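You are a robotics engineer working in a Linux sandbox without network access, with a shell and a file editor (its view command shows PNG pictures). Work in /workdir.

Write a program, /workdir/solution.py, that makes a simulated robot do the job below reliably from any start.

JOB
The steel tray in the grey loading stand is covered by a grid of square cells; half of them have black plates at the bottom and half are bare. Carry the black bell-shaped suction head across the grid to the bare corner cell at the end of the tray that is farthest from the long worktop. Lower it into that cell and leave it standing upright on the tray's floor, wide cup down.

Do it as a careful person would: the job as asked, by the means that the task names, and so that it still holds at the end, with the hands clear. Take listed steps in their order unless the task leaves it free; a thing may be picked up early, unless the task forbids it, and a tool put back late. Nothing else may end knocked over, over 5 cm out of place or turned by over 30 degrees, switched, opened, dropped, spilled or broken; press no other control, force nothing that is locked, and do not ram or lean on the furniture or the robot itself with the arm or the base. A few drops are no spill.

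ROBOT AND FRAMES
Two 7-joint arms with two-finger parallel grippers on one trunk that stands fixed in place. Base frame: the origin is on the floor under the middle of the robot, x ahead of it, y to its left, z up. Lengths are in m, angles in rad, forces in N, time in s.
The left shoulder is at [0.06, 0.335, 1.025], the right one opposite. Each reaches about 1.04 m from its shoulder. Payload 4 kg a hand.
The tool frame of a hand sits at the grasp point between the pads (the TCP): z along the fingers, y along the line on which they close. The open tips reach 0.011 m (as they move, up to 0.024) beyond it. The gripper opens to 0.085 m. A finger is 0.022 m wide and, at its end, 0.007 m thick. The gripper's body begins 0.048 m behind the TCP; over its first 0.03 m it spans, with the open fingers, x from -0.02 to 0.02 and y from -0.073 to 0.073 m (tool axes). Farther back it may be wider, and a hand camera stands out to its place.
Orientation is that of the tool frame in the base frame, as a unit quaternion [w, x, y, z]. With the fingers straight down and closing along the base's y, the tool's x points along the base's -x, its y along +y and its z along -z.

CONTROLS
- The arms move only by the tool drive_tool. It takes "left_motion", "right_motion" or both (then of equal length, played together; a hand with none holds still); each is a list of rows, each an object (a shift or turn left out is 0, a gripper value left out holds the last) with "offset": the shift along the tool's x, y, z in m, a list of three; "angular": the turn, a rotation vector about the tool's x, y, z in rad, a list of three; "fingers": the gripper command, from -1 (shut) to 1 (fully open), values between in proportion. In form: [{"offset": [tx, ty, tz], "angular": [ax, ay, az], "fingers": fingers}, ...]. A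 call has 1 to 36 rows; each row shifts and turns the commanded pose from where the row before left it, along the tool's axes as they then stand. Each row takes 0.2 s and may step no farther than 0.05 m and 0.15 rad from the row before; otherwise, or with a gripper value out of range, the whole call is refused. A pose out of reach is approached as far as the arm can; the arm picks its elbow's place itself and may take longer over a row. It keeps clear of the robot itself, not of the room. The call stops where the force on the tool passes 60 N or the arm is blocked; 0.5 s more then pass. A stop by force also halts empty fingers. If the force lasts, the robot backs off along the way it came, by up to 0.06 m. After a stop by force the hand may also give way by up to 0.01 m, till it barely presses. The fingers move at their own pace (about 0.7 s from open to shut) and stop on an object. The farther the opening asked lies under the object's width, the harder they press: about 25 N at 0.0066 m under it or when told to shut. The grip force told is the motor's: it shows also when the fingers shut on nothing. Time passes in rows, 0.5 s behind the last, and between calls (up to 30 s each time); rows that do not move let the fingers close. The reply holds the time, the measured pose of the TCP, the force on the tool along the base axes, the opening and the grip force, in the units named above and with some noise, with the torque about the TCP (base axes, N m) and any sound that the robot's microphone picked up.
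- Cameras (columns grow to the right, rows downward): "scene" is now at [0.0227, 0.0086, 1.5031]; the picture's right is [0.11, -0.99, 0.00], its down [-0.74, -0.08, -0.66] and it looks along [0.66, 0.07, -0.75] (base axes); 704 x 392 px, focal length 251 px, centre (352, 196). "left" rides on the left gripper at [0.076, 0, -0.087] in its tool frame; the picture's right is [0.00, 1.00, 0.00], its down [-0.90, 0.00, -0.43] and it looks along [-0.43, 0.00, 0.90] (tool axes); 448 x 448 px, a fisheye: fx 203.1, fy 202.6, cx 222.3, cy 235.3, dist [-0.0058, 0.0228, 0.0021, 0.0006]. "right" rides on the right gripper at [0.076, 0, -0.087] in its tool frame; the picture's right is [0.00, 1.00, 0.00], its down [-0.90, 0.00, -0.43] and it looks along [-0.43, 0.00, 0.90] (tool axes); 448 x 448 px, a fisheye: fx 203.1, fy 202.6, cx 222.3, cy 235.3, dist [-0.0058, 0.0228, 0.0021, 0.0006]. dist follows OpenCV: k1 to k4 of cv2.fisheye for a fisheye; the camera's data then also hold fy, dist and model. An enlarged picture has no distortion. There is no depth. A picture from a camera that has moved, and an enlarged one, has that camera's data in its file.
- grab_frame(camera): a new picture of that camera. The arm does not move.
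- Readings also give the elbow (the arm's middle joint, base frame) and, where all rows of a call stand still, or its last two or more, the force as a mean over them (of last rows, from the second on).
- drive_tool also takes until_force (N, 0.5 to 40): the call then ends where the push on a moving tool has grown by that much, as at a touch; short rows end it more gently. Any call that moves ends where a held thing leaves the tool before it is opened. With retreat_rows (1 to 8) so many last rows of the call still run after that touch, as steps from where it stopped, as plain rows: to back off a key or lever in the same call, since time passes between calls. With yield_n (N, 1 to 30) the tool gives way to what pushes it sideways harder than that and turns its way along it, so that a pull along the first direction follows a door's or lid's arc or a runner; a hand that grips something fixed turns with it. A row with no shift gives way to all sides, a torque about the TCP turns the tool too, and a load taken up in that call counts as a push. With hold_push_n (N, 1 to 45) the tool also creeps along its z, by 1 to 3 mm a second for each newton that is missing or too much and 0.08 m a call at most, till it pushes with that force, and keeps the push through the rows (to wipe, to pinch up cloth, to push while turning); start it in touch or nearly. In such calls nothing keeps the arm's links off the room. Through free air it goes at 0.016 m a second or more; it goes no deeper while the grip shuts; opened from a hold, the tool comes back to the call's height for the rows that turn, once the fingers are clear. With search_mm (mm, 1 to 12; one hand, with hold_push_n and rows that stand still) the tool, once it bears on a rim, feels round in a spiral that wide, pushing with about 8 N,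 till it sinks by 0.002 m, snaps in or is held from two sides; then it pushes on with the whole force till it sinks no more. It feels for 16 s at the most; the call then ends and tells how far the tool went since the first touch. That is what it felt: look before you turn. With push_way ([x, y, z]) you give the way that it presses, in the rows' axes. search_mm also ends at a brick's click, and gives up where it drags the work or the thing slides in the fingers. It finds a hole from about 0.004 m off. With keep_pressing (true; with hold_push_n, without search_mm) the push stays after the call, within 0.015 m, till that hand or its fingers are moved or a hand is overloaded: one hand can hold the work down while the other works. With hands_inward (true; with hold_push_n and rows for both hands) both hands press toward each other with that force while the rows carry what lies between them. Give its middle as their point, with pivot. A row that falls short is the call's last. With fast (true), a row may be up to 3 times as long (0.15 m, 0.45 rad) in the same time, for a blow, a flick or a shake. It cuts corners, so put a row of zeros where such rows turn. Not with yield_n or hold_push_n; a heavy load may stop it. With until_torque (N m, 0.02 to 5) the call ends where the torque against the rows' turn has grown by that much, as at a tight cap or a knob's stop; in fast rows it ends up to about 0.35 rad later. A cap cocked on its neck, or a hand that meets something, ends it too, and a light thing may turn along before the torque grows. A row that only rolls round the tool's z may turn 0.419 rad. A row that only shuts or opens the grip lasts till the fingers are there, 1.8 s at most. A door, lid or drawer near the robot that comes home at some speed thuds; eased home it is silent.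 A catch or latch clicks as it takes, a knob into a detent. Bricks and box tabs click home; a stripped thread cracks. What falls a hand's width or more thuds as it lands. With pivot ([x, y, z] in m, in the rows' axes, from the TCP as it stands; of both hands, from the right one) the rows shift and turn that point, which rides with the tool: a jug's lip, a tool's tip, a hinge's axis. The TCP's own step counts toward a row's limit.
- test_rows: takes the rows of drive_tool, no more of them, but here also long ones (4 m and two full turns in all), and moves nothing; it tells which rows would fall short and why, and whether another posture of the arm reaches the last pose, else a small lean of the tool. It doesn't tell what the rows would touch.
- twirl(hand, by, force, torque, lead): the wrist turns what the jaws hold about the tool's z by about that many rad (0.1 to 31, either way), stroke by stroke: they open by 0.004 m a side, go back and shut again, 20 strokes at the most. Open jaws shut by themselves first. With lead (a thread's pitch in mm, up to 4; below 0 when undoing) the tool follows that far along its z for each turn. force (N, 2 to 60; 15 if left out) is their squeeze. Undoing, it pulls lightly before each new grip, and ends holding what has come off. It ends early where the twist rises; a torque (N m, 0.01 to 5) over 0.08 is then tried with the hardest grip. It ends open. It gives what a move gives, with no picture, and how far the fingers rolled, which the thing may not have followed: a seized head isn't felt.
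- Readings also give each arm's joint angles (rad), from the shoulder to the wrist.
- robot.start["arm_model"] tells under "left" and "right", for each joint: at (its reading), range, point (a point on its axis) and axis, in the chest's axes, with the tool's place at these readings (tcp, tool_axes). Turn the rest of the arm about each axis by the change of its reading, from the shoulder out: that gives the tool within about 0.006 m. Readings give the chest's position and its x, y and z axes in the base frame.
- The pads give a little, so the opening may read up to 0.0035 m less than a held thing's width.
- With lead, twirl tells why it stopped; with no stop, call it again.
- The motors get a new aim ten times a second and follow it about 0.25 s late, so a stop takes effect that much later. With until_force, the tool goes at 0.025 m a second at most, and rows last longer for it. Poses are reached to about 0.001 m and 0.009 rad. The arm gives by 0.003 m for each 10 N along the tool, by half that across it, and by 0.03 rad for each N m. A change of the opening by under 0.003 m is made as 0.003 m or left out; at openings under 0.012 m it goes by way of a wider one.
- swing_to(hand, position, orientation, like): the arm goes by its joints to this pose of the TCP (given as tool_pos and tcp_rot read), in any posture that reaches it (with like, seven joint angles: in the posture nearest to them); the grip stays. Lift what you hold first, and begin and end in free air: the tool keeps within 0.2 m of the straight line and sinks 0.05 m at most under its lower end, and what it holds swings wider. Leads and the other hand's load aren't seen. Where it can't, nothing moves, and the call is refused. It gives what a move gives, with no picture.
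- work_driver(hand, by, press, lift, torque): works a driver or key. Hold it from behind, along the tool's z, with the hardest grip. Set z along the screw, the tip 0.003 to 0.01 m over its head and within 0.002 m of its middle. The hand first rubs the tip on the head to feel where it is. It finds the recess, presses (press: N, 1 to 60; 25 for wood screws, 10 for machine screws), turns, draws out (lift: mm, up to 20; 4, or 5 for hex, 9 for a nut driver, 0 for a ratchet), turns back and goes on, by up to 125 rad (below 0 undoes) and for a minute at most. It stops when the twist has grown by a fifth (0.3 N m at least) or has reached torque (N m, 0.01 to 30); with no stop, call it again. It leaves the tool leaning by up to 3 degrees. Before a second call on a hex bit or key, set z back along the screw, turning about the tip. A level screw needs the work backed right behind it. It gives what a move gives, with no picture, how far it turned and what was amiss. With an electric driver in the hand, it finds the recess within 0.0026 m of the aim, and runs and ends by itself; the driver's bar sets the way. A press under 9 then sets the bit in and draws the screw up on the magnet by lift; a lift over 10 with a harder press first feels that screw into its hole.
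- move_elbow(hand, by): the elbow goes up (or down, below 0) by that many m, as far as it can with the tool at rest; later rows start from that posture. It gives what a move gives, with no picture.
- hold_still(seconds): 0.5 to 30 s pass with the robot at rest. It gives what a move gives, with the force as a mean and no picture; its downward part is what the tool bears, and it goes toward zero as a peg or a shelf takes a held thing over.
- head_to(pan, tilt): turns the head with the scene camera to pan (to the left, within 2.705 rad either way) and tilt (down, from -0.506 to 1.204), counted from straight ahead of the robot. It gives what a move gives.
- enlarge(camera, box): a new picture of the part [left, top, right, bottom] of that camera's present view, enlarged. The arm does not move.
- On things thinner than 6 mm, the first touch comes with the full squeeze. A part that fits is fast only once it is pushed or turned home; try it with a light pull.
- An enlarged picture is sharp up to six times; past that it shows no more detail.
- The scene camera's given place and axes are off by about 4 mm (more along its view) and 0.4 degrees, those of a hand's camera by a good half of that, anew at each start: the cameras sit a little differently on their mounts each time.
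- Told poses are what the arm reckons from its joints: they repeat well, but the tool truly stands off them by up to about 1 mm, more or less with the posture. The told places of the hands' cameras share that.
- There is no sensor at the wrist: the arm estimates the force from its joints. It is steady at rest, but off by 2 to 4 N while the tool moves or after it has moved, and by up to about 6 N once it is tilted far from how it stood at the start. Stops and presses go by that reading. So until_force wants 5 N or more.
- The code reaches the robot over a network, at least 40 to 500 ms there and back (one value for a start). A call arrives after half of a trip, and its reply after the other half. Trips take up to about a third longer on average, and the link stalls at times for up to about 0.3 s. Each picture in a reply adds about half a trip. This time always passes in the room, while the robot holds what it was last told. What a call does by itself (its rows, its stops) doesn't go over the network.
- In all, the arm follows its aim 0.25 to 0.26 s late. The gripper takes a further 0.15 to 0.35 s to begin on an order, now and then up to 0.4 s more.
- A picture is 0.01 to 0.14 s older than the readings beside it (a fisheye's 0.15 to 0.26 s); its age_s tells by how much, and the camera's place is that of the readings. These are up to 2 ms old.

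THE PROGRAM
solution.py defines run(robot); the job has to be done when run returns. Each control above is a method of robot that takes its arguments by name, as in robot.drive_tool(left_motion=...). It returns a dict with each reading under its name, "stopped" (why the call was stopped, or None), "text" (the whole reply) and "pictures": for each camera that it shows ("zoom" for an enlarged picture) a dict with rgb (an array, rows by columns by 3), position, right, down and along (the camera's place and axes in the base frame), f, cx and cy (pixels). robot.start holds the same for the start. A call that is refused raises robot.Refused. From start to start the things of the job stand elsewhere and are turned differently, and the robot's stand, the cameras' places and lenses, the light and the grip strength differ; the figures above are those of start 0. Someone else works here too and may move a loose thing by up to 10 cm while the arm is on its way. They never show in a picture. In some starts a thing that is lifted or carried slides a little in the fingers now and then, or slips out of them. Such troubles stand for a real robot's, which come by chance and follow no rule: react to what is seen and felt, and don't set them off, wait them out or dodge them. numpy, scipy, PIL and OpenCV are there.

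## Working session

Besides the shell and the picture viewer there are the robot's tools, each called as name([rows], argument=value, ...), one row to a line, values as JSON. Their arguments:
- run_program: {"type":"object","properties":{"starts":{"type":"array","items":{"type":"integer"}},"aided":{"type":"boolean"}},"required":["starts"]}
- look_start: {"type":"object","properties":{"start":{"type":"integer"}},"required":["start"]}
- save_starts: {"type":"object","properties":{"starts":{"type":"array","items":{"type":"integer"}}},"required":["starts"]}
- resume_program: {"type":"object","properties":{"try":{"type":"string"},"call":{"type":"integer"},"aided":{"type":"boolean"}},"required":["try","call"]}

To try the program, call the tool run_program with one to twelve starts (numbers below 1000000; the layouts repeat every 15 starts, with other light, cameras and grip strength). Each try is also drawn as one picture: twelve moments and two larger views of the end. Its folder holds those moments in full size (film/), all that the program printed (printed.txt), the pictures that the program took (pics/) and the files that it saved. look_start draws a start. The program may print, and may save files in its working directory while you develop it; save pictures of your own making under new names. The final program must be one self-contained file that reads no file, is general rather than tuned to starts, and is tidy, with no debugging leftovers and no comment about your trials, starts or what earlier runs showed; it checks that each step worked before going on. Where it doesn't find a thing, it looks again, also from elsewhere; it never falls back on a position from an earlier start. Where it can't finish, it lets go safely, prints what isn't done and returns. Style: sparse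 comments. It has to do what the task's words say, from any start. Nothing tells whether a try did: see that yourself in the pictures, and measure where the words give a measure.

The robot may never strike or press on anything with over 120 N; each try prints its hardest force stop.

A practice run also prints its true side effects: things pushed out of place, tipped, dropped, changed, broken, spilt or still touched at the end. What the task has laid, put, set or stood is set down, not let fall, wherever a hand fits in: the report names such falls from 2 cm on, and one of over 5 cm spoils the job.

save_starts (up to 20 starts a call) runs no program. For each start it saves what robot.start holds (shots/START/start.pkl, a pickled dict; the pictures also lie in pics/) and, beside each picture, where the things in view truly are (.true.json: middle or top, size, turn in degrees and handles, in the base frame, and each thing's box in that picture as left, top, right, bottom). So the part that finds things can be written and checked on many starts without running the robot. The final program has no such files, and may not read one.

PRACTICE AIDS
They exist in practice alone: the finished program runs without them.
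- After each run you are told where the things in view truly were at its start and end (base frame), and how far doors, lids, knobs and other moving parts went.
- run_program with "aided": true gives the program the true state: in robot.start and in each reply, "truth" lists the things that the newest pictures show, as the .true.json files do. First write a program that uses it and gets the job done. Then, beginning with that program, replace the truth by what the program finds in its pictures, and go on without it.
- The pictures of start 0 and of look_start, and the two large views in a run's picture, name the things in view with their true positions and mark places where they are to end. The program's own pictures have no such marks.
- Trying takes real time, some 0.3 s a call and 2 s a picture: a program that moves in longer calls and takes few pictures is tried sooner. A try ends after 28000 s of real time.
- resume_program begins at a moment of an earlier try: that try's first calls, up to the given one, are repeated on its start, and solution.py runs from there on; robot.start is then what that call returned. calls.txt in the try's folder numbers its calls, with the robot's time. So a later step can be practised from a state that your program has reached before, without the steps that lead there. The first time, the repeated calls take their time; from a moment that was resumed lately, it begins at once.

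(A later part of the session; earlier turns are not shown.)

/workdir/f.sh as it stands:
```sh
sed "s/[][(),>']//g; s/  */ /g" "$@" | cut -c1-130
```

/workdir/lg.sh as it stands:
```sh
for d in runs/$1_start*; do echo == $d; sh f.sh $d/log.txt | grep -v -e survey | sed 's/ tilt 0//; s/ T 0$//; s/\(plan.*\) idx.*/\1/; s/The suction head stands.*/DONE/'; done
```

```bash
cd /workdir && sh lg.sh 013
```

```text
== runs/013_start0
#5 t11 plan left -5 27 1
#17 t33 pick idx 3.8 5.7 z0.901 s0.89 | err -1.4 1.4 -0.1
The head slid in the left hand.
#19 t35 has_slid True idx 3.8 5.7 z0.897 tilt 3 s0.92 | err -1. 0.9 1.1 T 1
Looking again: the head is not in the fingers
#26 t44 find_head idx 3.8 5.6 z0.890 s0.93 | err -1.9 1.7 -0.
#26 t44 plan left -4 27 1
#46 t74 vent idx 3.8 5.6 z0.890 s0.92 | err -1.5 1.5 -0.
#56 t86 pick idx 3.9 5.7 z0.897 s0.89 | err -1.5 1.4 0.
The head slid in the left hand.
#60 t90 has_slid True idx 2.7 5.7 z0.912 tilt 5 s0.91 | err -1.5 1.3 0.9 T 5
#85 t118 find_head idx 0.5 0.5 z0.870 s0.95 | err -0.3 0.9 0.
#85 t118 plan right 18 12 0
#97 t143 pick idx 0.5 0.5 z0.870 s0.89 | err 0.1 0.3 0.
#99 t143 line_up idx 0.5 0.5 z0.870 s0.89 | err 0.5 -0.3 0.
#110 t158 insert idx 0. 0. z0.828 s0.89 | err 0.3 -0.1 3.
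#116 t162 find_head idx 0. 0. z0.825 s0.91 | err 1.2 0.7 0.
DONE
== runs/013_start19
#5 t9 plan right 45 12 1
#19 t29 pick idx -0.4 5.6 z0.896 s0.90 | err -3.1 0.3 -3.
#44 t47 find_head idx 0.5 0.5 z0.870 s0.94 | err -1.6 2.4 0.
#44 t47 plan right 18 12 0
#53 t60 pick idx 0.5 0.5 z0.870 s0.92 | err -1.6 2.2 0.
#55 t60 line_up idx 0.5 0.5 z0.870 s0.92 | err -0.7 2.6 0.
#66 t70 insert idx 0. -0. z0.828 s0.92 | err -1.5 2.4 3.5
#72 t74 find_head idx 0. -0. z0.825 s0.91 | err -1.9 3.4 0.
DONE
== runs/013_start3
#5 t13 plan right 48 12 1
#17 t37 pick idx 1.5 5.3 z0.900 s0.91 | err 1.9 -1.3 -0. T 1
#41 t66 find_head idx 0.5 0.5 z0.870 s0.95 | err 1.9 -1.1 0.
#41 t66 plan right 20 12 0
#52 t86 pick idx 0.5 0.5 z0.870 s0.92 | err 1.8 -1.5 0.
#54 t86 line_up idx 0.5 0.5 z0.870 s0.92 | err 2.4 -1. 0.
#65 t103 insert idx 0. -0. z0.828 s0.92 | err 1.4 -1.3 2.6
#71 t108 find_head idx 0. -0. z0.825 s0.93 | err 1.9 -1.2 0.
DONE
== runs/013_start6
#5 t10 plan left -4 27 1
#19 t32 pick idx 5.4 5.6 z0.901 s0.87 | err 1.9 -1.8 -0.2
The head slid in the left hand.
#21 t34 has_slid True idx 5.4 5.6 z0.914 tilt 2 s0.88 | err 2.8 -2.7 0.6 T 1
The head slid in the left hand.
#23 t37 has_slid True idx 4.2 5.7 z0.895 tilt 4 s0.87 | err 2.5 -2. -0.5 T 3
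#51 t65 find_head idx 0.5 0.5 z0.870 s0.93 | err 1.7 -4.3 0.
#51 t65 plan right 16 12 0
#63 t89 pick idx 0.5 0.5 z0.870 s0.92 | err -0.4 -0.9 0.
#65 t89 line_up idx 0.5 0.5 z0.870 s0.92 | err 0.5 0.1 0.
Looking again: the head is not in the fingers
#73 t97 find_head idx 0.1 -0.1 z0.825 s0.90 | err 1. -0.8 0.
DONE
== runs/013_start7
#5 t10 plan left -6 27 1
#19 t30 pick idx 3.2 5.5 z0.891 s0.83 | err 1.5 -0.3 0.7
Looking again: stopped in row 3 left hand: the force on the tool changed by as much as was asked; the commanded pose now lies on t
#27 t37 find_head idx 3.2 5.5 z0.890 s0.92 | err 2.3 0.2 0.
#27 t37 plan right 44 22 1
#39 t61 pick idx 3.2 5.5 z0.890 s0.90 | err 1. -1.3 -0.2 T 1
Looking again: the arm fell short
#47 t70 find_head idx 3.2 5.5 z0.890 s0.92 | err 0.7 -0.4 -0.
#47 t70 plan right 44 22 1
#57 t80 pick idx 3.2 5.5 z0.890 s0.90 | err 1.1 -1.2 0.1 T 1
Looking again: the arm fell short
#65 t88 find_head idx 3.2 5.5 z0.890 s0.90 | err -0.4 0.4 0.
#65 t88 plan right 44 22 1
#75 t99 pick idx 3.2 5.5 z0.890 s0.90 | err 0.2 -0.9 -0.1 T 1
Looking again: the arm fell short
#83 t108 find_head idx 3.2 5.5 z0.890 s0.93 | err 0.7 -1.2 0.
#83 t108 plan right 44 22 1
#103 t134 vent idx 3.2 5.5 z0.890 s0.90 | err -0.2 -1.4 -0.
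#113 t143 pick idx 3.2 5.5 z0.898 s0.87 | err 0.5 -1.3 -0.6 T 1
#140 t166 find_head idx 0.6 0.5 z0.870 s0.95 | err -0.3 -1.9 -0.
#140 t166 plan right 16 12 0
#149 t180 pick idx 0.6 0.5 z0.870 s0.92 | err -0.5 -1.5 -0.
#151 t180 line_up idx 0.6 0.5 z0.870 s0.92 | err 0. -1.5 -0.
#159 t186 line_up idx 0. 0. z0.870 s0.92 | err -1.5 -2.6 -0.1 T 1
#167 t191 line_up idx 0. 0. z0.870 s0.92 | err -1.5 -2.1 -0.1 T 1
#175 t196 line_up idx 0. -0. z0.870 s0.92 | err -1.5 -2.7 -0.3 T 1
#183 t200 line_up idx 0. -0. z0.870 s0.92 | err -1.7 -2.6 -0.3 T 1
#191 t205 line_up idx 0.1 0. z0.870 s0.92 | err -1.3 -2.6 0.5 T 2
#199 t210 line_up idx 0. -0. z0.869 s0.92 | err -1.1 -2.3 0.4 T 2
#207 t215 line_up idx 0.1 -0. z0.870 s0.92 | err -1.2 -1.6 0.7 T 2
#215 t221 line_up idx -0. -0. z0.870 s0.92 | err -2.1 -1.7 -0.3 T 2
#223 t226 line_up idx 0. 0. z0.870 s0.92 | err -0.6 -2. -0.5 T 2
#237 t238 insert idx 0.5 0.5 z0.872 s0.92 | err -1.5 -2.2 2.1 T 1
#243 t243 find_head idx 0.6 0.5 z0.870 s0.94 | err -0.7 -1. 0.
#243 t243 plan right 16 12 0
#252 t252 pick idx 0.5 0.5 z0.870 s0.92 | err -1. -1.7 -0.
#254 t252 line_up idx 0.5 0.5 z0.870 s0.92 | err -1.1 -2. -0.
The head slid in the right hand.
#259 t257 has_slid True idx 0.1 0. z0.867 tilt 3 s0.92 | err -1.5 -1.3 -1.8 T 3
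#261 t257 line_up idx 0.1 -0. z0.867 tilt 3 s0.92 | err 0.2 -3.2 -1.8 T 3
#270 t264 line_up idx 0. -0. z0.870 tilt 3 s0.92 | err -0.2 -3.8 -2. T 3
#279 t270 line_up idx 0. -0. z0.871 tilt 3 s0.92 | err 0.3 -2.3 -1.3 T 3
#288 t276 line_up idx 0. -0. z0.870 tilt 3 s0.92 | err 0.4 -3.3 -1.8 T 3
#297 t281 line_up idx 0. -0. z0.870 tilt 3 s0.92 | err -0.2 -4. -3. T 3
#306 t287 line_up idx 0. -0. z0.870 tilt 3 s0.92 | err 0.3 -3.1 -2.9 T 3
#315 t292 line_up idx 0. -0. z0.870 tilt 3 s0.92 | err 0.3 -3. -2.8 T 3
#324 t298 line_up idx -0. -0. z0.870 tilt 3 s0.92 | err 0. -3.4 -2.8 T 3
#333 t303 line_up idx 0. 0. z0.871 tilt 3 s0.92 | err -0.7 -3.5 -2.4 T 3
#349 t317 insert idx 0.5 0.5 z0.875 tilt 3 s0.92 | err -1.2 -3.6 4. T 3
#355 t321 find_head idx 0.6 0.5 z0.870 s0.94 | err -0. -0.6 0.
#355 t321 plan right 16 12 0
#364 t330 pick idx 0.6 0.5 z0.870 s0.92 | err -0.9 -2. -0.
#366 t330 line_up idx 0.6 0.5 z0.870 s0.92 | err -0.6 -1.6 -0.
#374 t335 line_up idx 0. -0. z0.870 s0.92 | err -1.2 -2.3 -0.
#382 t340 line_up idx 0. -0. z0.872 s0.92 | err -1.6 -3.1 -0.3
The head slid in the right hand.
#387 t345 has_slid True idx 0. -0. z0.867 tilt 3 s0.92 | err -1.1 -2.1 -1.2 T 4
#389 t345 line_up idx 0. -0. z0.867 tilt 3 s0.92 | err -0.6 -4.1 -1.2 T 4
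#397 t351 line_up idx 0. 0. z0.871 tilt 3 s0.92 | err -0.5 -3.5 -1.2 T 4
#405 t356 line_up idx 0. 0. z0.871 tilt 3 s0.92 | err -0. -3.4 -2.3 T 3
#414 t361 line_up idx 0. -0. z0.871 tilt 3 s0.92 | err -0.9 -3.2 -2.3 T 3
#423 t367 line_up idx 0. 0. z0.871 tilt 3 s0.92 | err -0.3 -3.4 -0.9 T 2
#434 t377 insert idx -0. -0. z0.830 tilt 3 s0.92 | err -1.3 -3.3 3.9 T 2
#440 t381 find_head idx 0. 0. z0.825 s0.91 | err -0.8 -1.1 0.
DONE
== runs/013_start8
#5 t15 plan right 46 12 1
#17 t34 pick idx -0.7 5.9 z0.901 s0.90 | err 0.4 -1.2 0.6
#40 t52 find_head idx 0.5 0.5 z0.870 s0.93 | err 0.3 -1.1 0.
#40 t52 plan right 16 12 0
#49 t66 pick idx 0.5 0.5 z0.870 s0.90 | err -0.1 -1.7 0.
#51 t66 line_up idx 0.5 0.5 z0.870 s0.90 | err 0.7 -0.9 0.
#59 t71 line_up idx 0. 0. z0.873 s0.90 | err 1.7 0.3 0.3
#66 t74 line_up idx 0. 0. z0.874 s0.90 | err 1.7 0.5 0.9
#76 t84 insert idx 0. -0. z0.828 s0.90 | err 1.4 0. 3.2
#82 t87 find_head idx -0. -0. z0.825 s0.93 | err -0. -1. 0.
DONE
```

```bash
cd /workdir && ls && cat dev.sh && wc -l src/*.py && cat src/a_vision.py
```

```text
cal.py
dev.sh
e1.py
e2.py
e3.py
e4.py
e5.py
f.sh
geo.py
kin.py
lg.sh
lib.py
mk.sh
mont.py
pics
prog.py
runs
s.sh
shots
solution.py
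src
start0
t.py
t2.py
xl.py
cat src/a_vision.py src/b_arm.py src/c_job.py > prog.py; cat prog.py src/y_model.py src/z_dev.py $1 > solution.py; python -c "import solution"
  429 src/a_vision.py
  149 src/b_arm.py
  439 src/c_job.py
    2 src/y_model.py
   44 src/z_dev.py
 1063 total
"""Carry the suction head across the cell grid and stand it in the bare corner cell."""
from collections import namedtuple
from copy import copy
from itertools import product

import cv2
import numpy as np
from scipy.ndimage import gaussian_filter1d, map_coordinates
from scipy.spatial.transform import Rotation

UP = np.array([0.0, 0.0, 1.0])
HANDS = ("left", "right")

# Loading stand and grid; pairs are (along the tray, across it).
STAND_Z, GRID_Z, PLATE_Z, FLOOR_Z, WORKTOP_Z = 0.860, 0.840, 0.805, 0.795, 0.870
CELLS = np.array([6, 4])
PITCH = np.array([0.066, 0.065])
OPENING = np.array([0.0578, 0.0568])
FRAME = np.array([0.448, 0.290])
WELL = np.array([0.64, 0.39])
RIM_MIDDLE, STAND_REACH = 0.272, 0.45

# Suction head: radius over height, counted from its middle towards the flange.
HALF_HEIGHT, RADIUS, FLANGE_MID, BUTTON_TOP = 0.030, 0.0283, 0.024, 0.035
SCREW_RING, SCREW_HEIGHT = 0.0205, 0.0305
PROFILE = np.array([(-0.0298, 0.0275), (-0.024, 0.0280), (-0.019, 0.0260), (-0.012, 0.0203), (-0.005, 0.0170),
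                    (0.003, 0.0145), (0.0182, 0.0125), (0.0183, RADIUS), (0.0296, RADIUS)])

# Robot.
OPEN, WRIST, STRETCH = 0.085, 0.31, 0.722
EASY_POSTURE = np.array([0.0, 0.8, -0.3, 1.0, 0.0, 0.8, 0.0])
TRAVEL_Z, CARRY_GAP = 1.02, 0.024
GAZES = ((0.0, 0.8), (-0.3, 0.75), (0.3, 0.75), (0.0, 1.0), (-0.7, 0.8), (0.7, 0.8))
NUDGES = 0.001 * np.array([(0, 0), (0, 0.7), (0, -0.7), (0, 0), (0, 1.4), (0, -1.4), (1.5, 0), (-1.5, 0), (0, 2.2), (0, -2.2)])
FOUND = 0.58
SLIDE = np.array([[0.0012, 0.0012, 0.0025], [0.003, 0.003, 0.004]])

Pose = namedtuple("Pose", "position rotation")
Head = namedtuple("Head", "centre axis score")
Grasp = namedtuple("Grasp", "arm bearing tilt depth")


class GiveUp(Exception):
    """The job cannot be finished."""


class Mishap(Exception):
    """A step went wrong: let go, look again and go on from there."""


def unit(v):
    return v / np.linalg.norm(v, axis=-1, keepdims=True)


def heading(angle):
    return np.stack([np.cos(angle), np.sin(angle), np.zeros_like(angle)], -1)


def azimuth(v):
    return np.arctan2(v[1], v[0])


def turn(rotvec):
    return Rotation.from_rotvec(rotvec).as_matrix()


def turn_between(a, b):
    pivot = np.cross(a, b) + [1e-12, 0, 0]
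    return turn(unit(pivot) * np.arctan2(np.linalg.norm(pivot), a @ b))


def directions(count):
    """Unit vectors spread evenly over the sphere, from the top down."""
    z = np.linspace(1, -1, count)[:, None]
    return heading(np.arange(count) * 2.39996) * np.sqrt(1 - z ** 2) + z * UP


def tilt_of(axis):
    return np.degrees(np.arccos(np.clip(axis[2], -1, 1)))


def lattice(*axes):
    return np.stack(np.meshgrid(*axes, indexing="ij"), -1).reshape(-1, len(axes))


def span(half, step):
    return np.arange(-round(half / step), round(half / step) + 1) * step


def robust_step(jacobian, residual, weight, scale, prior, prior_residual):
    """One Gauss-Newton step that down-weights residuals beyond scale."""
    step = np.zeros(jacobian.shape[1])
    for widen in (3, 2, 1, 1, 1):
        miss = (residual - jacobian @ step) / (scale * widen)
        weighted = jacobian.T * weight / (1 + miss ** 2) ** 2 / scale ** 2
        step = np.linalg.solve(weighted @ jacobian + np.diag(prior ** -2),
                               weighted @ residual + prior_residual / prior ** 2)
    return step


class View:
    """A picture with its camera."""

    def __init__(self, picture, robot_parts=()):
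        self.lens = picture
        self.position = np.array(picture["position"], float)
        self.axes = unit(np.array([picture[k] for k in ("right", "down", "along")], float))
        self.rgb = np.asarray(picture["rgb"], np.float32)
        self.grey = cv2.GaussianBlur(self.rgb.mean(2), (0, 0), 0.8)
        self.clear = np.ones(self.grey.shape, np.uint8)
        if "dist" in picture:
            rows, cols = np.indices(self.grey.shape)
            self.clear[np.hypot(cols - picture["cx"], rows - picture["cy"]) > 1.1 * picture["f"]] = 0
        for part in robot_parts:
            ahead = part[unit(part - self.position) @ self.axes[2] > 0.3]
            if len(ahead) > 2:
                cv2.fillConvexPoly(self.clear, cv2.convexHull(self.project(ahead).astype(np.int32)), 0)

    def project(self, points):
        local = (points - self.position) @ self.axes.T
        lens = self.lens
        if "dist" in lens:
            off_axis = np.hypot(local[..., 0], local[..., 1]) + 1e-12
            angle = np.arctan2(off_axis, local[..., 2])
            scale = angle * np.polyval([*lens["dist"][::-1], 1], angle ** 2) / off_axis
        else:
            scale = 1 / np.maximum(local[..., 2], 1e-6)
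        return local[..., :2] * scale[..., None] * [lens["f"], lens.get("fy", lens["f"])] + [lens["cx"], lens["cy"]]

    def sample(self, points, layer=None):
        """Brightness (or another layer) at the points, and whether they are in view."""
        pixels = self.project(points) - 0.5
        at = [pixels[..., 1], pixels[..., 0]]
        values = map_coordinates(self.grey if layer is None else layer, at, order=1)
        return values, map_coordinates(self.clear, at, order=0) > 0

    def edges(self, points, normals, reach, dark_inside=False):
        """Distance along each normal to the strongest edge, and a weight from 0 to 1."""
        steps = np.linspace(-reach, reach, 33)
        values, seen = self.sample(points[:, None] + steps[:, None] * normals[:, None])
        slope = gaussian_filter1d(values, 1.0, axis=1, order=1, mode="nearest")
        if dark_inside:
            best = (slope / (np.maximum.accumulate(values, 1) + 60)).argmax(1)
        else:
            slope = abs(slope)
            best = slope.argmax(1)
        rows, k = np.arange(len(points)), np.clip(best, 2, 30)
        before, peak, after = (slope[rows, k + i] for i in (-1, 0, 1))
        between = np.clip(0.5 * (before - after) / np.minimum(before - 2 * peak + after, -1e-6), -1, 1)
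        contrast = np.ptp(values, axis=1) * (peak > 0)
        return steps[k] + between * reach / 16, np.clip((contrast - 6) / 25, 0, 1) * seen.all(1) * (best == k)

    def shift(self, offset, rotvec, about):
        self.position = about + turn(rotvec) @ (self.position - about) + offset
        self.axes = self.axes @ turn(rotvec).T


def cell_offset(index):
    return (np.asarray(index) - (CELLS - 1) / 2) * PITCH


def cell_edges(count):
    """Points on the edges of all openings, with normals pointing into the bars."""
    centres = cell_offset(lattice(*map(range, CELLS)))
    points, normals = [], []
    for normal in np.array([(1, 0), (-1, 0), (0, 1), (0, -1)]):
        for along in np.linspace(-0.8, 0.8, count):
            points.append(centres + (normal + along * normal[::-1]) * OPENING / 2)
            normals.append(np.tile(normal, (len(centres), 1)))
    return np.vstack(points), np.vstack(normals)


class Grid:
    """Where the cell grid lies."""

    def __init__(self, centre, yaw):
        self.centre, self.yaw = np.array([centre[0], centre[1], GRID_Z]), yaw
        self.axes = heading(np.array([yaw, yaw + np.pi / 2]))

    def point(self, offset, z=GRID_Z):
        return self.centre + np.asarray(offset) @ self.axes + (z - GRID_Z) * UP

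    def cell(self, index, z=GRID_Z):
        return self.point(cell_offset(index), z)

    def offset(self, point):
        return (point - self.centre) @ self.axes.T

    def index(self, point):
        return self.offset(point) / PITCH + (CELLS - 1) / 2

    def crossing(self, point):
        """Index of the crossing of two bars that is nearest to the point."""
        return np.clip(np.floor(self.index(point)), 0, CELLS - 2) + 0.5

    def ground(self, points):
        return np.where((abs(self.offset(points)) < WELL / 2).all(-1), GRID_Z, STAND_Z)


def match_grid(view, around, reach, yaws, step=0.002):
    """Best match of the pattern of cell edges, and its score."""
    points, normals = cell_edges(30)
    half = np.round(FRAME / 2 / step).astype(int)
    pattern = np.zeros(2 * half + 1, np.float32)
    pattern[tuple((np.round(points / step).astype(int) + half).T)] = abs(normals) @ [1, -1]
    pattern = cv2.GaussianBlur(pattern, (0, 0), 0.5) / abs(pattern).sum()
    along, across = (span(h * step + reach, step) for h in half)
    offsets = lattice(along, across).reshape(len(along), len(across), 2)
    matches = []
    for yaw in yaws:
        trial = Grid(around, yaw)
        flat, seen = view.sample(trial.point(offsets))
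        da, db = (g ** 2 for g in np.gradient(flat))
        direction = (da - db) / (da + db + 9) * cv2.erode(seen.astype(np.uint8), None)
        scores = cv2.matchTemplate(direction.astype(np.float32), pattern, cv2.TM_CCORR)
        corner = np.unravel_index(scores.argmax(), scores.shape)
        matches.append((Grid(trial.point(offsets[tuple(corner + half)]), yaw), scores.max()))
    return max(matches, key=lambda match: match[1])


def grid_error(view, grid):
    """Shift and turn of the grid as the view sees it, or None if too little of it shows."""
    view = copy(view)
    coarse = match_grid(view, grid.centre, 0.016, [grid.yaw])[0].centre - grid.centre
    view.shift(-coarse, np.zeros(3), grid.centre)
    points, normals = cell_edges(9)
    points, normals = grid.point(points), normals @ grid.axes
    rays = points - view.position
    slant = (normals * rays).sum(1) / -rays[:, 2]
    gradient = normals + slant[:, None] * UP
    jacobian = np.hstack([gradient, np.cross(points - grid.centre, gradient)])
    # A far edge also shows the plate's inner wall, which blurs it.
    trust = 1 / (1 + (np.maximum(slant, 0) / 0.1) ** 2) / (1 + slant ** 2)
    total, prior = np.zeros(6), np.array([0.002, 0.002, 0.001, 0.001, 0.001, 0.01])
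    for reach in (0.005, 0.003, 0.002, 0.002):
        found, weight = view.edges(points, normals, reach)
        step = robust_step(jacobian, found, weight * trust, reach / 4, prior, -total)
        view.shift(-step[:3], -step[3:], grid.centre)
        total += step
    support = (weight * (abs(found) < 0.0007) * (slant < 0.1)) @ abs(normals @ grid.axes.T)
    return total + np.r_[coarse, 0, 0, 0] if support.min() > 8 else None


def register(view, grid):
    """Correct the view's camera so that it sees the cell edges where the grid has them."""
    error = grid_error(view, grid)
    if error is not None:
        view.shift(-error[:3], -error[3:], grid.centre)
    return error is not None


def inside_head(points, axis):
    height = points @ axis
    radius = np.interp(height, *PROFILE.T, left=0, right=0)
    return (points ** 2).sum(-1) - height ** 2 < radius ** 2 - 1e-9


def outline(eye, axis):
    """Points and outward normals of the head's outline as seen from eye, both from its middle."""
    eye_height = eye @ axis
    out = unit(eye - eye_height * axis + 1e-7 * np.cross(axis, [0.6, 0.8, 0.1]))
    side, eye_radius = np.cross(axis, out), eye @ out
    samples = []
    for ring, low, high in ((0, -1.571, 0), (1, 0, 0.5), (-2, -1.571, 0), (-1, 0, 1.571)):
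        height, radius = PROFILE[ring]
        around = np.linspace(-np.pi, np.pi, 48, endpoint=False)
        slant = np.arctan((eye_radius * np.cos(around) - radius) / (height - eye_height + 1e-9))
        samples += [(height, radius, a, s) for a, s in zip(around, slant) if low <= s <= high]
    for height in np.arange(-0.028, 0.03, 0.0035):
        below, radius, above = np.interp(height + span(1e-4, 1e-4), *PROFILE.T)
        slant = np.arctan((below - above) / 2e-4)
        cosine = (radius + np.tan(slant) * (height - eye_height)) / max(eye_radius, 1e-9)
        if abs(cosine) < 1:
            samples += [(height, radius, way * np.arccos(cosine), slant) for way in (1, -1)]
    height, radius, around, slant = np.array(samples).T[:, :, None]
    radial = np.cos(around) * out + np.sin(around) * side
    points, normals = height * axis + radius * radial, np.cos(slant) * radial + np.sin(slant) * axis
    rays = (points + 0.0007 * normals)[:, None] + span(0.07, 0.002)[:, None] * unit(points - eye)[:, None]
    free = ~inside_head(rays, axis).any(1)
    return points[free], normals[free]


def darkness(values):
    return np.clip((175 - values) / 80, 0, 1)


def screw_marks(view, centres, axis):
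    """For each centre: how clearly each of the four screws shows, whether it should, and where it is."""
    spokes = heading(np.arange(48) * np.pi / 24) @ turn_between(UP, axis).T
    tops = centres[:, None] + SCREW_HEIGHT * axis
    (ring, seen), (inner, _) = (view.sample(tops + radius * spokes) for radius in (SCREW_RING, SCREW_RING - 0.0065))
    ground = np.maximum.reduce([np.roll(ring, 3, 1), np.roll(ring, -3, 1), inner])
    facing = np.clip(5 * (unit(view.position - tops) @ axis - 0.3), 0, 1)
    marks = np.clip((ring - ground) / (0.3 * ground + 15), 0, 1) * darkness(ground) * facing
    best = marks.reshape(-1, 4, 12).sum(1).argmax(1)[:, None] + 12 * np.arange(4)
    rows = np.arange(len(centres))[:, None]
    return marks[rows, best], seen[rows, best] * facing, SCREW_HEIGHT * axis + SCREW_RING * spokes[best]


def head_scores(views, centres, axis, band, stride=1):
    """How well the dark outline and the screws show at each of these neighbouring centres, from 0 to 1."""
    hits = tests = 0
    for view in views:
        points, normals = (part[::stride] for part in outline(view.position - centres.mean(0), axis))
        core = (points + np.outer(points @ axis * 0.8, axis)) / 2
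        (inner, _), (outer, seen), (middle, _) = (
            view.sample(centres[:, None] + p) for p in (points - band * normals, points + band * normals, core))
        seen &= centres[:, 2:] + points[:, 2] > GRID_Z - 0.002
        dark = darkness(np.maximum(inner, middle))
        contrast = np.clip((outer - inner) / (0.5 * inner + 15), 0, 1) * dark
        # Against the black plates no outline is to be expected.
        expected = np.maximum(contrast, 1 - 0.75 * dark * (outer < 65))
        marks, due, _ = screw_marks(view, centres, axis)
        hits += (contrast * seen).mean(1) + 0.5 * marks.mean(1)
        tests += (expected * seen).mean(1) + 0.5 * np.maximum(marks, due).mean(1)
    return hits / (np.maximum(tests, 0.4 + 0.25 * len(views)) + 0.1)


def screw_rows(view, centre, axis):
    """Rows of (direction, point, residual, weight) for the screws that show."""
    marks, _, places = (part[0] for part in screw_marks(view, centre[None], axis))
    disc = lattice(span(0.0048, 0.0006), span(0.0048, 0.0006), [0])
    disc = disc[np.linalg.norm(disc, axis=1) < 0.0047] @ turn_between(UP, axis).T
    rows = []
    for mark, place in zip(marks, places):
        spot = centre + place
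        for _ in range(4):
            values, _ = view.sample(spot + disc)
            bright = np.clip((values - values.min()) / (np.ptp(values) + 1) - 0.3, 1e-6, 0.3)
            spot = spot + bright @ disc / bright.sum()
        ray = unit(spot - view.position)
        for way in turn_between(UP, ray).T[:2]:
            rows.append([*way, *place, (spot - centre - place) @ way, 4 * (mark > 0.7)])
    return rows


def outline_rows(view, centre, axis, reach):
    points, normals = outline(view.position - centre, axis)
    found, weight = view.edges(centre + points, normals, reach, dark_inside=True)
    bloom = 0.45 * np.linalg.norm(view.position - centre) / view.lens["f"]
    return np.c_[normals, points, found + bloom, weight * (centre[2] + points[:, 2] > GRID_Z - 0.002)]


def rank_heads(views, centres, axes, band):
    """For each axis the best of these centres, best first."""
    best = [Head(centres[0], axis, 0) for axis in axes]
    for view in views:
        probes = centres + np.maximum(GRID_Z + 0.012 - centres[:, 2:], 0) * UP
        values, seen = view.sample(probes[:, None] + 0.013 * heading(np.arange(6.0)))
        centres = centres[np.where(seen, darkness(values), 1).mean(1) > 0.6]
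    if len(centres):
        size = max(0.04, 0.25 * min(np.linalg.norm(view.position - centres.mean(0)) for view in views))
        tiles = np.round((centres - centres.mean(0)) / size) @ [1, 1e2, 1e4]
        for tile in np.unique(tiles):
            group = centres[tiles == tile]
            for i, axis in enumerate(axes):
                scores = head_scores(views, group, axis, band, stride=2)
                if scores.max() > best[i].score:
                    best[i] = Head(group[scores.argmax()], axis, scores.max())
    return sorted(best, key=lambda head: -head.score)


def fit_head(views, head, rise=1e-6, tip=1e-6):
    """Refine a pose on the outline and the screws; rise and tip say how unsure its height and axis are."""
    centre, axis = head.centre, head.axis
    total, prior = np.zeros(7), np.array([0.005, 0.005, rise, tip, tip, tip, 1.0])
    for reach in (0.005, 0.004, 0.003, 0.002, 0.002):
        rows = np.vstack([np.vstack([outline_rows(view, centre, axis, reach), screw_rows(view, centre, axis)])
                          for view in views])
        levers = np.cross(rows[:, 3:6], rows[:, :3])
        step = robust_step(np.c_[rows[:, :3], levers, levers @ axis], rows[:, 6], rows[:, 7], reach / 3, prior, -total)
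        centre, axis, total = centre + step[:3], turn(step[3:6]) @ axis, total + step
    return Head(centre, axis, head_scores(views, centre[None], axis, 0.002)[0])


def best_fit(views, ranked):
    return max((fit_head(views, head, 0.005, 0.3) for head in ranked[:5]), key=lambda head: head.score)


def find_standing(views, grid, around, reach):
    """The head, supposing that it stands on the stand, on the bars or in a cell."""
    spots = around * [1, 1, 0] + lattice(span(reach, 0.003), span(reach, 0.003), [HALF_HEIGHT])
    index = grid.index(spots)
    in_cell = spots[(abs(index - np.clip(np.round(index), 0, CELLS - 1)) < 0.2).all(1)]
    centres = [spots + grid.ground(spots)[:, None] * UP, in_cell + PLATE_Z * UP, in_cell + FLOOR_Z * UP]
    return fit_head(views, rank_heads(views, np.vstack(centres), [UP], 0.0025)[0])


def find_any_pose(views, centres):
    rough = rank_heads(views, centres, directions(20)[:10], 0.006)[0]
    nearby = rough.centre + lattice(*[span(0.01, 0.005)] * 3)
    return best_fit(views, rank_heads(views, nearby, directions(120), 0.004))


def find_grid(view, around):
    grid, _ = match_grid(view, around, 0.24, np.radians(np.arange(0, 180, 2)), step=0.003)
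    return match_grid(view, grid.centre, 0.01, grid.yaw + np.radians(span(2, 0.25)))


def goal_index(view, grid):
    """The corner cell on the bare side, at the end away from the worktop; None if that doesn't show."""
    def median(along, across, z, layer=None):
        values, seen = view.sample(grid.point(lattice(along, across), z), layer)
        return np.median(values[seen]) if seen.mean() > 0.25 else np.nan

    floors = [median(span(0.15, 0.005), side * np.arange(0.01, 0.09, 0.005), PLATE_Z) for side in (-1, 1)]
    # The worktop has the stand's grey; beyond the free end one sees the floor.
    tint = (view.rgb[..., 2] - view.rgb[..., 0]) / (view.grey + 10)
    stand = median(span(0.25, 0.01), [-RIM_MIDDLE, RIM_MIDDLE], STAND_Z, tint)
    ends = [abs(median(end * np.arange(0.47, 0.65, 0.01), span(0.12, 0.01), WORKTOP_Z, tint) - stand)
            for end in (-1, 1)]
    if np.ptp(floors) > 25 and np.ptp(ends) > 0.04:
        return np.array([np.argmax(ends), np.argmax(floors)]) * (CELLS - 1)
    return None


def gripper_parts(width, margin=0.0):
    """Corner points of the hand's convex parts, in the tool frame."""
    half = width / 2
    boxes = [((-0.02, 0.02), (-0.04, 0.04), (-0.1, -0.062)), ((-0.045, 0.045), (-0.05, 0.05), (-0.32, -0.095)),
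             ((0.05, 0.095), (-0.025, 0.025), (-0.14, -0.095))]
    for side in (1, -1):
        boxes += [((-0.011, 0.011), sorted((side * half, side * (half + 0.008))), (-0.022, fingertip(width))),
                  ((-0.016, 0.016), sorted((side * (half + 0.004), side * (half + 0.03))), (-0.075, -0.022))]
    return [lattice(*(np.array(box) + [-margin, margin])) for box in boxes]


def fingertip(width):
    return np.interp(width, (0, 0.056, 0.085), (0.024, 0.020, 0.011))
```

```bash
cd /workdir && cat src/b_arm.py && cat src/z_dev.py && cat lg.sh f.sh
```

```text
def lean(bearing, tilt):
    """Tool axes with the fingers pointing down and, by tilt, towards bearing; the camera rides on top."""
    ahead = heading(bearing)
    x, z = np.cos(tilt) * ahead + np.sin(tilt) * UP, np.sin(tilt) * ahead - np.cos(tilt) * UP
    return np.c_[x, np.cross(z, x), z]


class Arm:
    def __init__(self, robot, readings, name):
        self.robot, self.readings, self.name = robot, readings, name
        self.model = {key: np.array(value) for key, value in readings["arm_model"][name].items()}
        self.chest = np.array(readings["chest position"])
        self.shoulder = self.forward(self.model["at"])[1][1]
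        self.aim = self.pose

    def read(self, key):
        return np.array(self.readings[f"{self.name}_{key}"], float)

    @property
    def pose(self):
        return Pose(self.read("tool_pos"), Rotation.from_quat(np.roll(self.read("tcp_rot"), -1)).as_matrix())

    @property
    def width(self):
        return float(self.read("gripper_width"))

    @property
    def is_holding(self):
        return abs(self.width - 2 * RADIUS) < 0.003

    def bearing(self, point):
        return azimuth(point - self.shoulder)

    def steered(self, rotation, point, share):
        """The rotation turned about the vertical, by a share of the way to facing the point."""
        twist = self.bearing(point) - azimuth(np.cross(UP, rotation[:, 1]))
        return turn(share * ((twist + np.pi) % (2 * np.pi) - np.pi) * UP) @ rotation

    def parts(self):
        """Corner points of the convex parts of hand and arm."""
        position, rotation = self.pose
        cube = lattice(*[(-0.045, 0.045)] * 3)
        joints = self.shoulder, self.read("elbow"), position - WRIST * rotation[:, 2]
        links = [np.vstack([a + cube, (a + b) / 2 + cube, b + cube]) for a, b in zip(joints, joints[1:])]
        return links + [position + part @ rotation.T for part in gripper_parts(self.width, 0.002)]

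    def forward(self, joints):
        rotation, shift, points, axes = np.eye(3), self.chest, [], []
        steps = turn(self.model["axis"] * (joints - self.model["at"])[:, None])
        for point, axis, step in zip(self.model["point"], self.model["axis"], steps):
            points.append(shift + rotation @ point)
            axes.append(rotation @ axis)
            shift, rotation = shift + rotation @ (point - step @ point), rotation @ step
        tool = Pose(shift + rotation @ self.model["tcp"], rotation @ self.model["tool_axes"].T)
        return tool, np.array(points), np.array(axes)

    def posture(self, pose, joints=EASY_POSTURE):
        """Joint angles near these that reach the pose with room to spare, or None."""
        if not 0.3 < np.linalg.norm(pose.position - WRIST * pose.rotation[:, 2] - self.shoulder) < STRETCH:
            return None
        low, high = self.model["range"].T
        for _ in range(40):
            tool, points, axes = self.forward(joints)
            miss = np.r_[3 * (pose.position - tool.position),
                         Rotation.from_matrix(pose.rotation @ tool.rotation.T).as_rotvec()]
            if np.linalg.norm(miss) < 0.003:
                return joints if points[3, 2] > STAND_Z + 0.2 else None
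            jacobian = np.c_[3 * np.cross(axes, tool.position - points), axes].T
            step = jacobian.T @ np.linalg.solve(jacobian @ jacobian.T + 0.003 * np.eye(6), miss)
            joints = np.clip(joints + step / max(1, abs(step).max() / 0.3), low + 0.12, high - 0.12)
        return None

    def drive(self, rows, **options):
        self.readings.update(self.robot.drive_tool(**{f"{self.name}_motion": rows}, **options))
        return self.readings["stopped"]

    def grip(self, width):
        if self.drive([{"fingers": finger_command(width)}]):
            self.aim = self.pose

    def move(self, position, rotation=None, step=0.02, width=None, **options):
        """Go there in a straight line; gives why the move was stopped, if it was."""
        start, axes = self.aim
        rotation = axes if rotation is None else rotation
        way, spin = position - start, Rotation.from_matrix(axes.T @ rotation).as_rotvec()
        count = min(36, 1 + int(max(np.linalg.norm(way) / step, np.linalg.norm(spin) / 0.12) - 1e-6))
        rows = [{"offset": (way @ axes @ turn(spin * i / count) / count).tolist(), "angular": (spin / count).tolist()}
                for i in range(count)]
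        if width is not None:
            rows[0]["fingers"] = finger_command(width)
        self.drive(rows, **options)
        return self.arrive(Pose(position, rotation))

    def arrive(self, pose):
        stopped = self.readings["stopped"]
        if not stopped and np.linalg.norm(self.pose.position - pose.position) > 0.015:
            stopped = "the arm fell short"
        self.aim = self.pose if stopped else pose
        return stopped

    def go(self, position, rotation=None, **options):
        stopped = self.move(position, rotation, **options)
        if stopped:
            raise Mishap(stopped)

    def feel(self, rise, step=0.003):
        """Go up or down in small steps; gives whether something held the tool back."""
        start = self.aim.position
        for height in np.linspace(0, rise, 1 + int(np.ceil(abs(rise) / step)))[1:]:
            self.go(start + height * UP, step=step)
            if (self.aim.position - self.pose.position)[2] * np.sign(rise) > 0.0018:
                return True
        return False

    def swing(self, pose):
        """Go to a pose with an empty hand, by way of free air."""
        if self.aim.position[2] < TRAVEL_Z - 0.01:
            self.move(self.aim.position * [1, 1, 0] + TRAVEL_Z * UP - 0.06 * heading(self.bearing(self.aim.position)))
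        rise = max(0, TRAVEL_Z - pose.position[2])
        above = pose._replace(position=pose.position + rise * (UP - heading(self.bearing(pose.position))))
        joints = self.posture(above)
        try:
            self.readings.update(self.robot.swing_to(
                hand=self.name, position=above.position.tolist(),
                orientation=np.roll(Rotation.from_matrix(pose.rotation).as_quat(), 1).tolist(),
                like=(EASY_POSTURE if joints is None else joints).tolist()))
            stopped = self.arrive(above)
        except self.robot.Refused:
            stopped = self.move(*above)
        if stopped:
            raise Mishap(stopped)
        if rise:
            self.go(pose.position)

    def watching_pose(self, point, distance=0.2, height=0.16):
        bearing = self.bearing(point)
        return Pose(point * [1, 1, 0] - distance * heading(bearing) + (GRID_Z + height) * UP, lean(bearing, 0.96))

    def rest(self):
        side = np.sign(self.shoulder[1])
        pose = Pose(np.array([0.46, 0.47 * side, 1.17]), lean(-0.7 * side, 0.6))
        if np.linalg.norm(self.aim.position - pose.position) > 0.02:
            self.swing(pose)


def finger_command(width):
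    return float(np.clip(2 * width / OPEN - 1, -1, 1))


# ---- development harness (not part of the final program)
import sys, pickle, traceback, time
_run = run
class Spy:
    def __init__(s, r):
        s.r = r; s.Refused = r.Refused; s.start = dict(r.start); s.last = dict(r.start); s.n = 0; s.T = None
        if 'arm_model' not in s.start:
            s.start['arm_model'] = MODEL; s.start.update(r.hold_still(seconds=0.5)); s.last = dict(s.start)
    def __getattr__(s, k):
        def call(**a):
            rep = getattr(s.r, k)(**a); s.n += 1; s.last.update(rep)
            t = {t['name']: t for t in rep.get('truth', [])}.get('suction head'); s.T = t or s.T
            if k in ('grab_frame', 'enlarge'):
                pickle.dump(s.last, open('p%03d.pkl' % s.n, 'wb')); print('  #%d' % s.n, k, a['camera'], file=s.full)
            elif k != 'head_to':
                h = a.get('hand') or ('left' if 'left_motion' in a else 'right'); rows = a.get(h + '_motion', [])
                print('  #%d' % s.n, k[:5], h[0], len(rows), 't', rep['time_s'], rep[h + '_tool_pos'], 'F', rep[h + '_contact_force'], 'w', rep[h + '_gripper_width'], 'T', t and (t['centre'], t['tilt']), (rep['stopped'] or '')[:90], [l for l in rep['text'].split('\n') if 'sound' in l] or '', file=s.full)
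            return rep
        return call
class Tee:
    def __init__(s, *f): s.f = f
    def write(s, x):
        for f in s.f: f.write(x)
    def flush(s): pass
def run(robot):
    spy = Spy(robot); spy.full = open('full.txt', 'w', buffering=1); out = sys.stdout
    sys.stdout = Tee(open('log.txt', 'w', buffering=1), spy.full); np.set_printoptions(precision=1, suppress=True, linewidth=200)
    def wrap(name):
        f = getattr(Job, name)
        def g(self, *a, **k):
            r = f(self, *a, **k); h, T = (r if name == 'survey' else self.head), spy.T
            if isinstance(r, Grasp): x = (r.arm.name, round(np.degrees(r.bearing)), round(np.degrees(r.tilt)), r.depth)
            elif name == 'sight': x = (r - self.mark).ravel() * 1e3 if self.mark is not None else ''
            else: x = r if isinstance(r, bool) else ''
            if name == 'line_up': self.follow(a[0]); h = self.head
            print('#%d' % spy.n, 't%.0f' % spy.last['time_s'], name, x, 'idx', self.grid.index(h.centre), 'z%.3f tilt %.0f s%.2f' % (h.centre[2], tilt_of(h.axis), h.score), *(('| err', (h.centre - T['centre']) * 1e3, 'T', T['tilt']) if T else ()), file=spy.full if name in ('sight', 'track', 'stand', 'level') or r is False else sys.stdout)
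            return r
        setattr(Job, name, g)
    for n in 'survey find_head plan track vent pick has_slid sight level stand line_up insert'.split(): wrap(n)
    try: _run(spy)
    except Exception: traceback.print_exc(file=sys.stdout); print('CRASH', file=out)
    sys.stdout = out
for d in runs/$1_start*; do echo == $d; sh f.sh $d/log.txt | grep -v -e survey | sed 's/ tilt 0//; s/ T 0$//; s/\(plan.*\) idx.*/\1/; s/The suction head stands.*/DONE/'; done
sed "s/[][(),>']//g; s/  */ /g" "$@" | cut -c1-130
```

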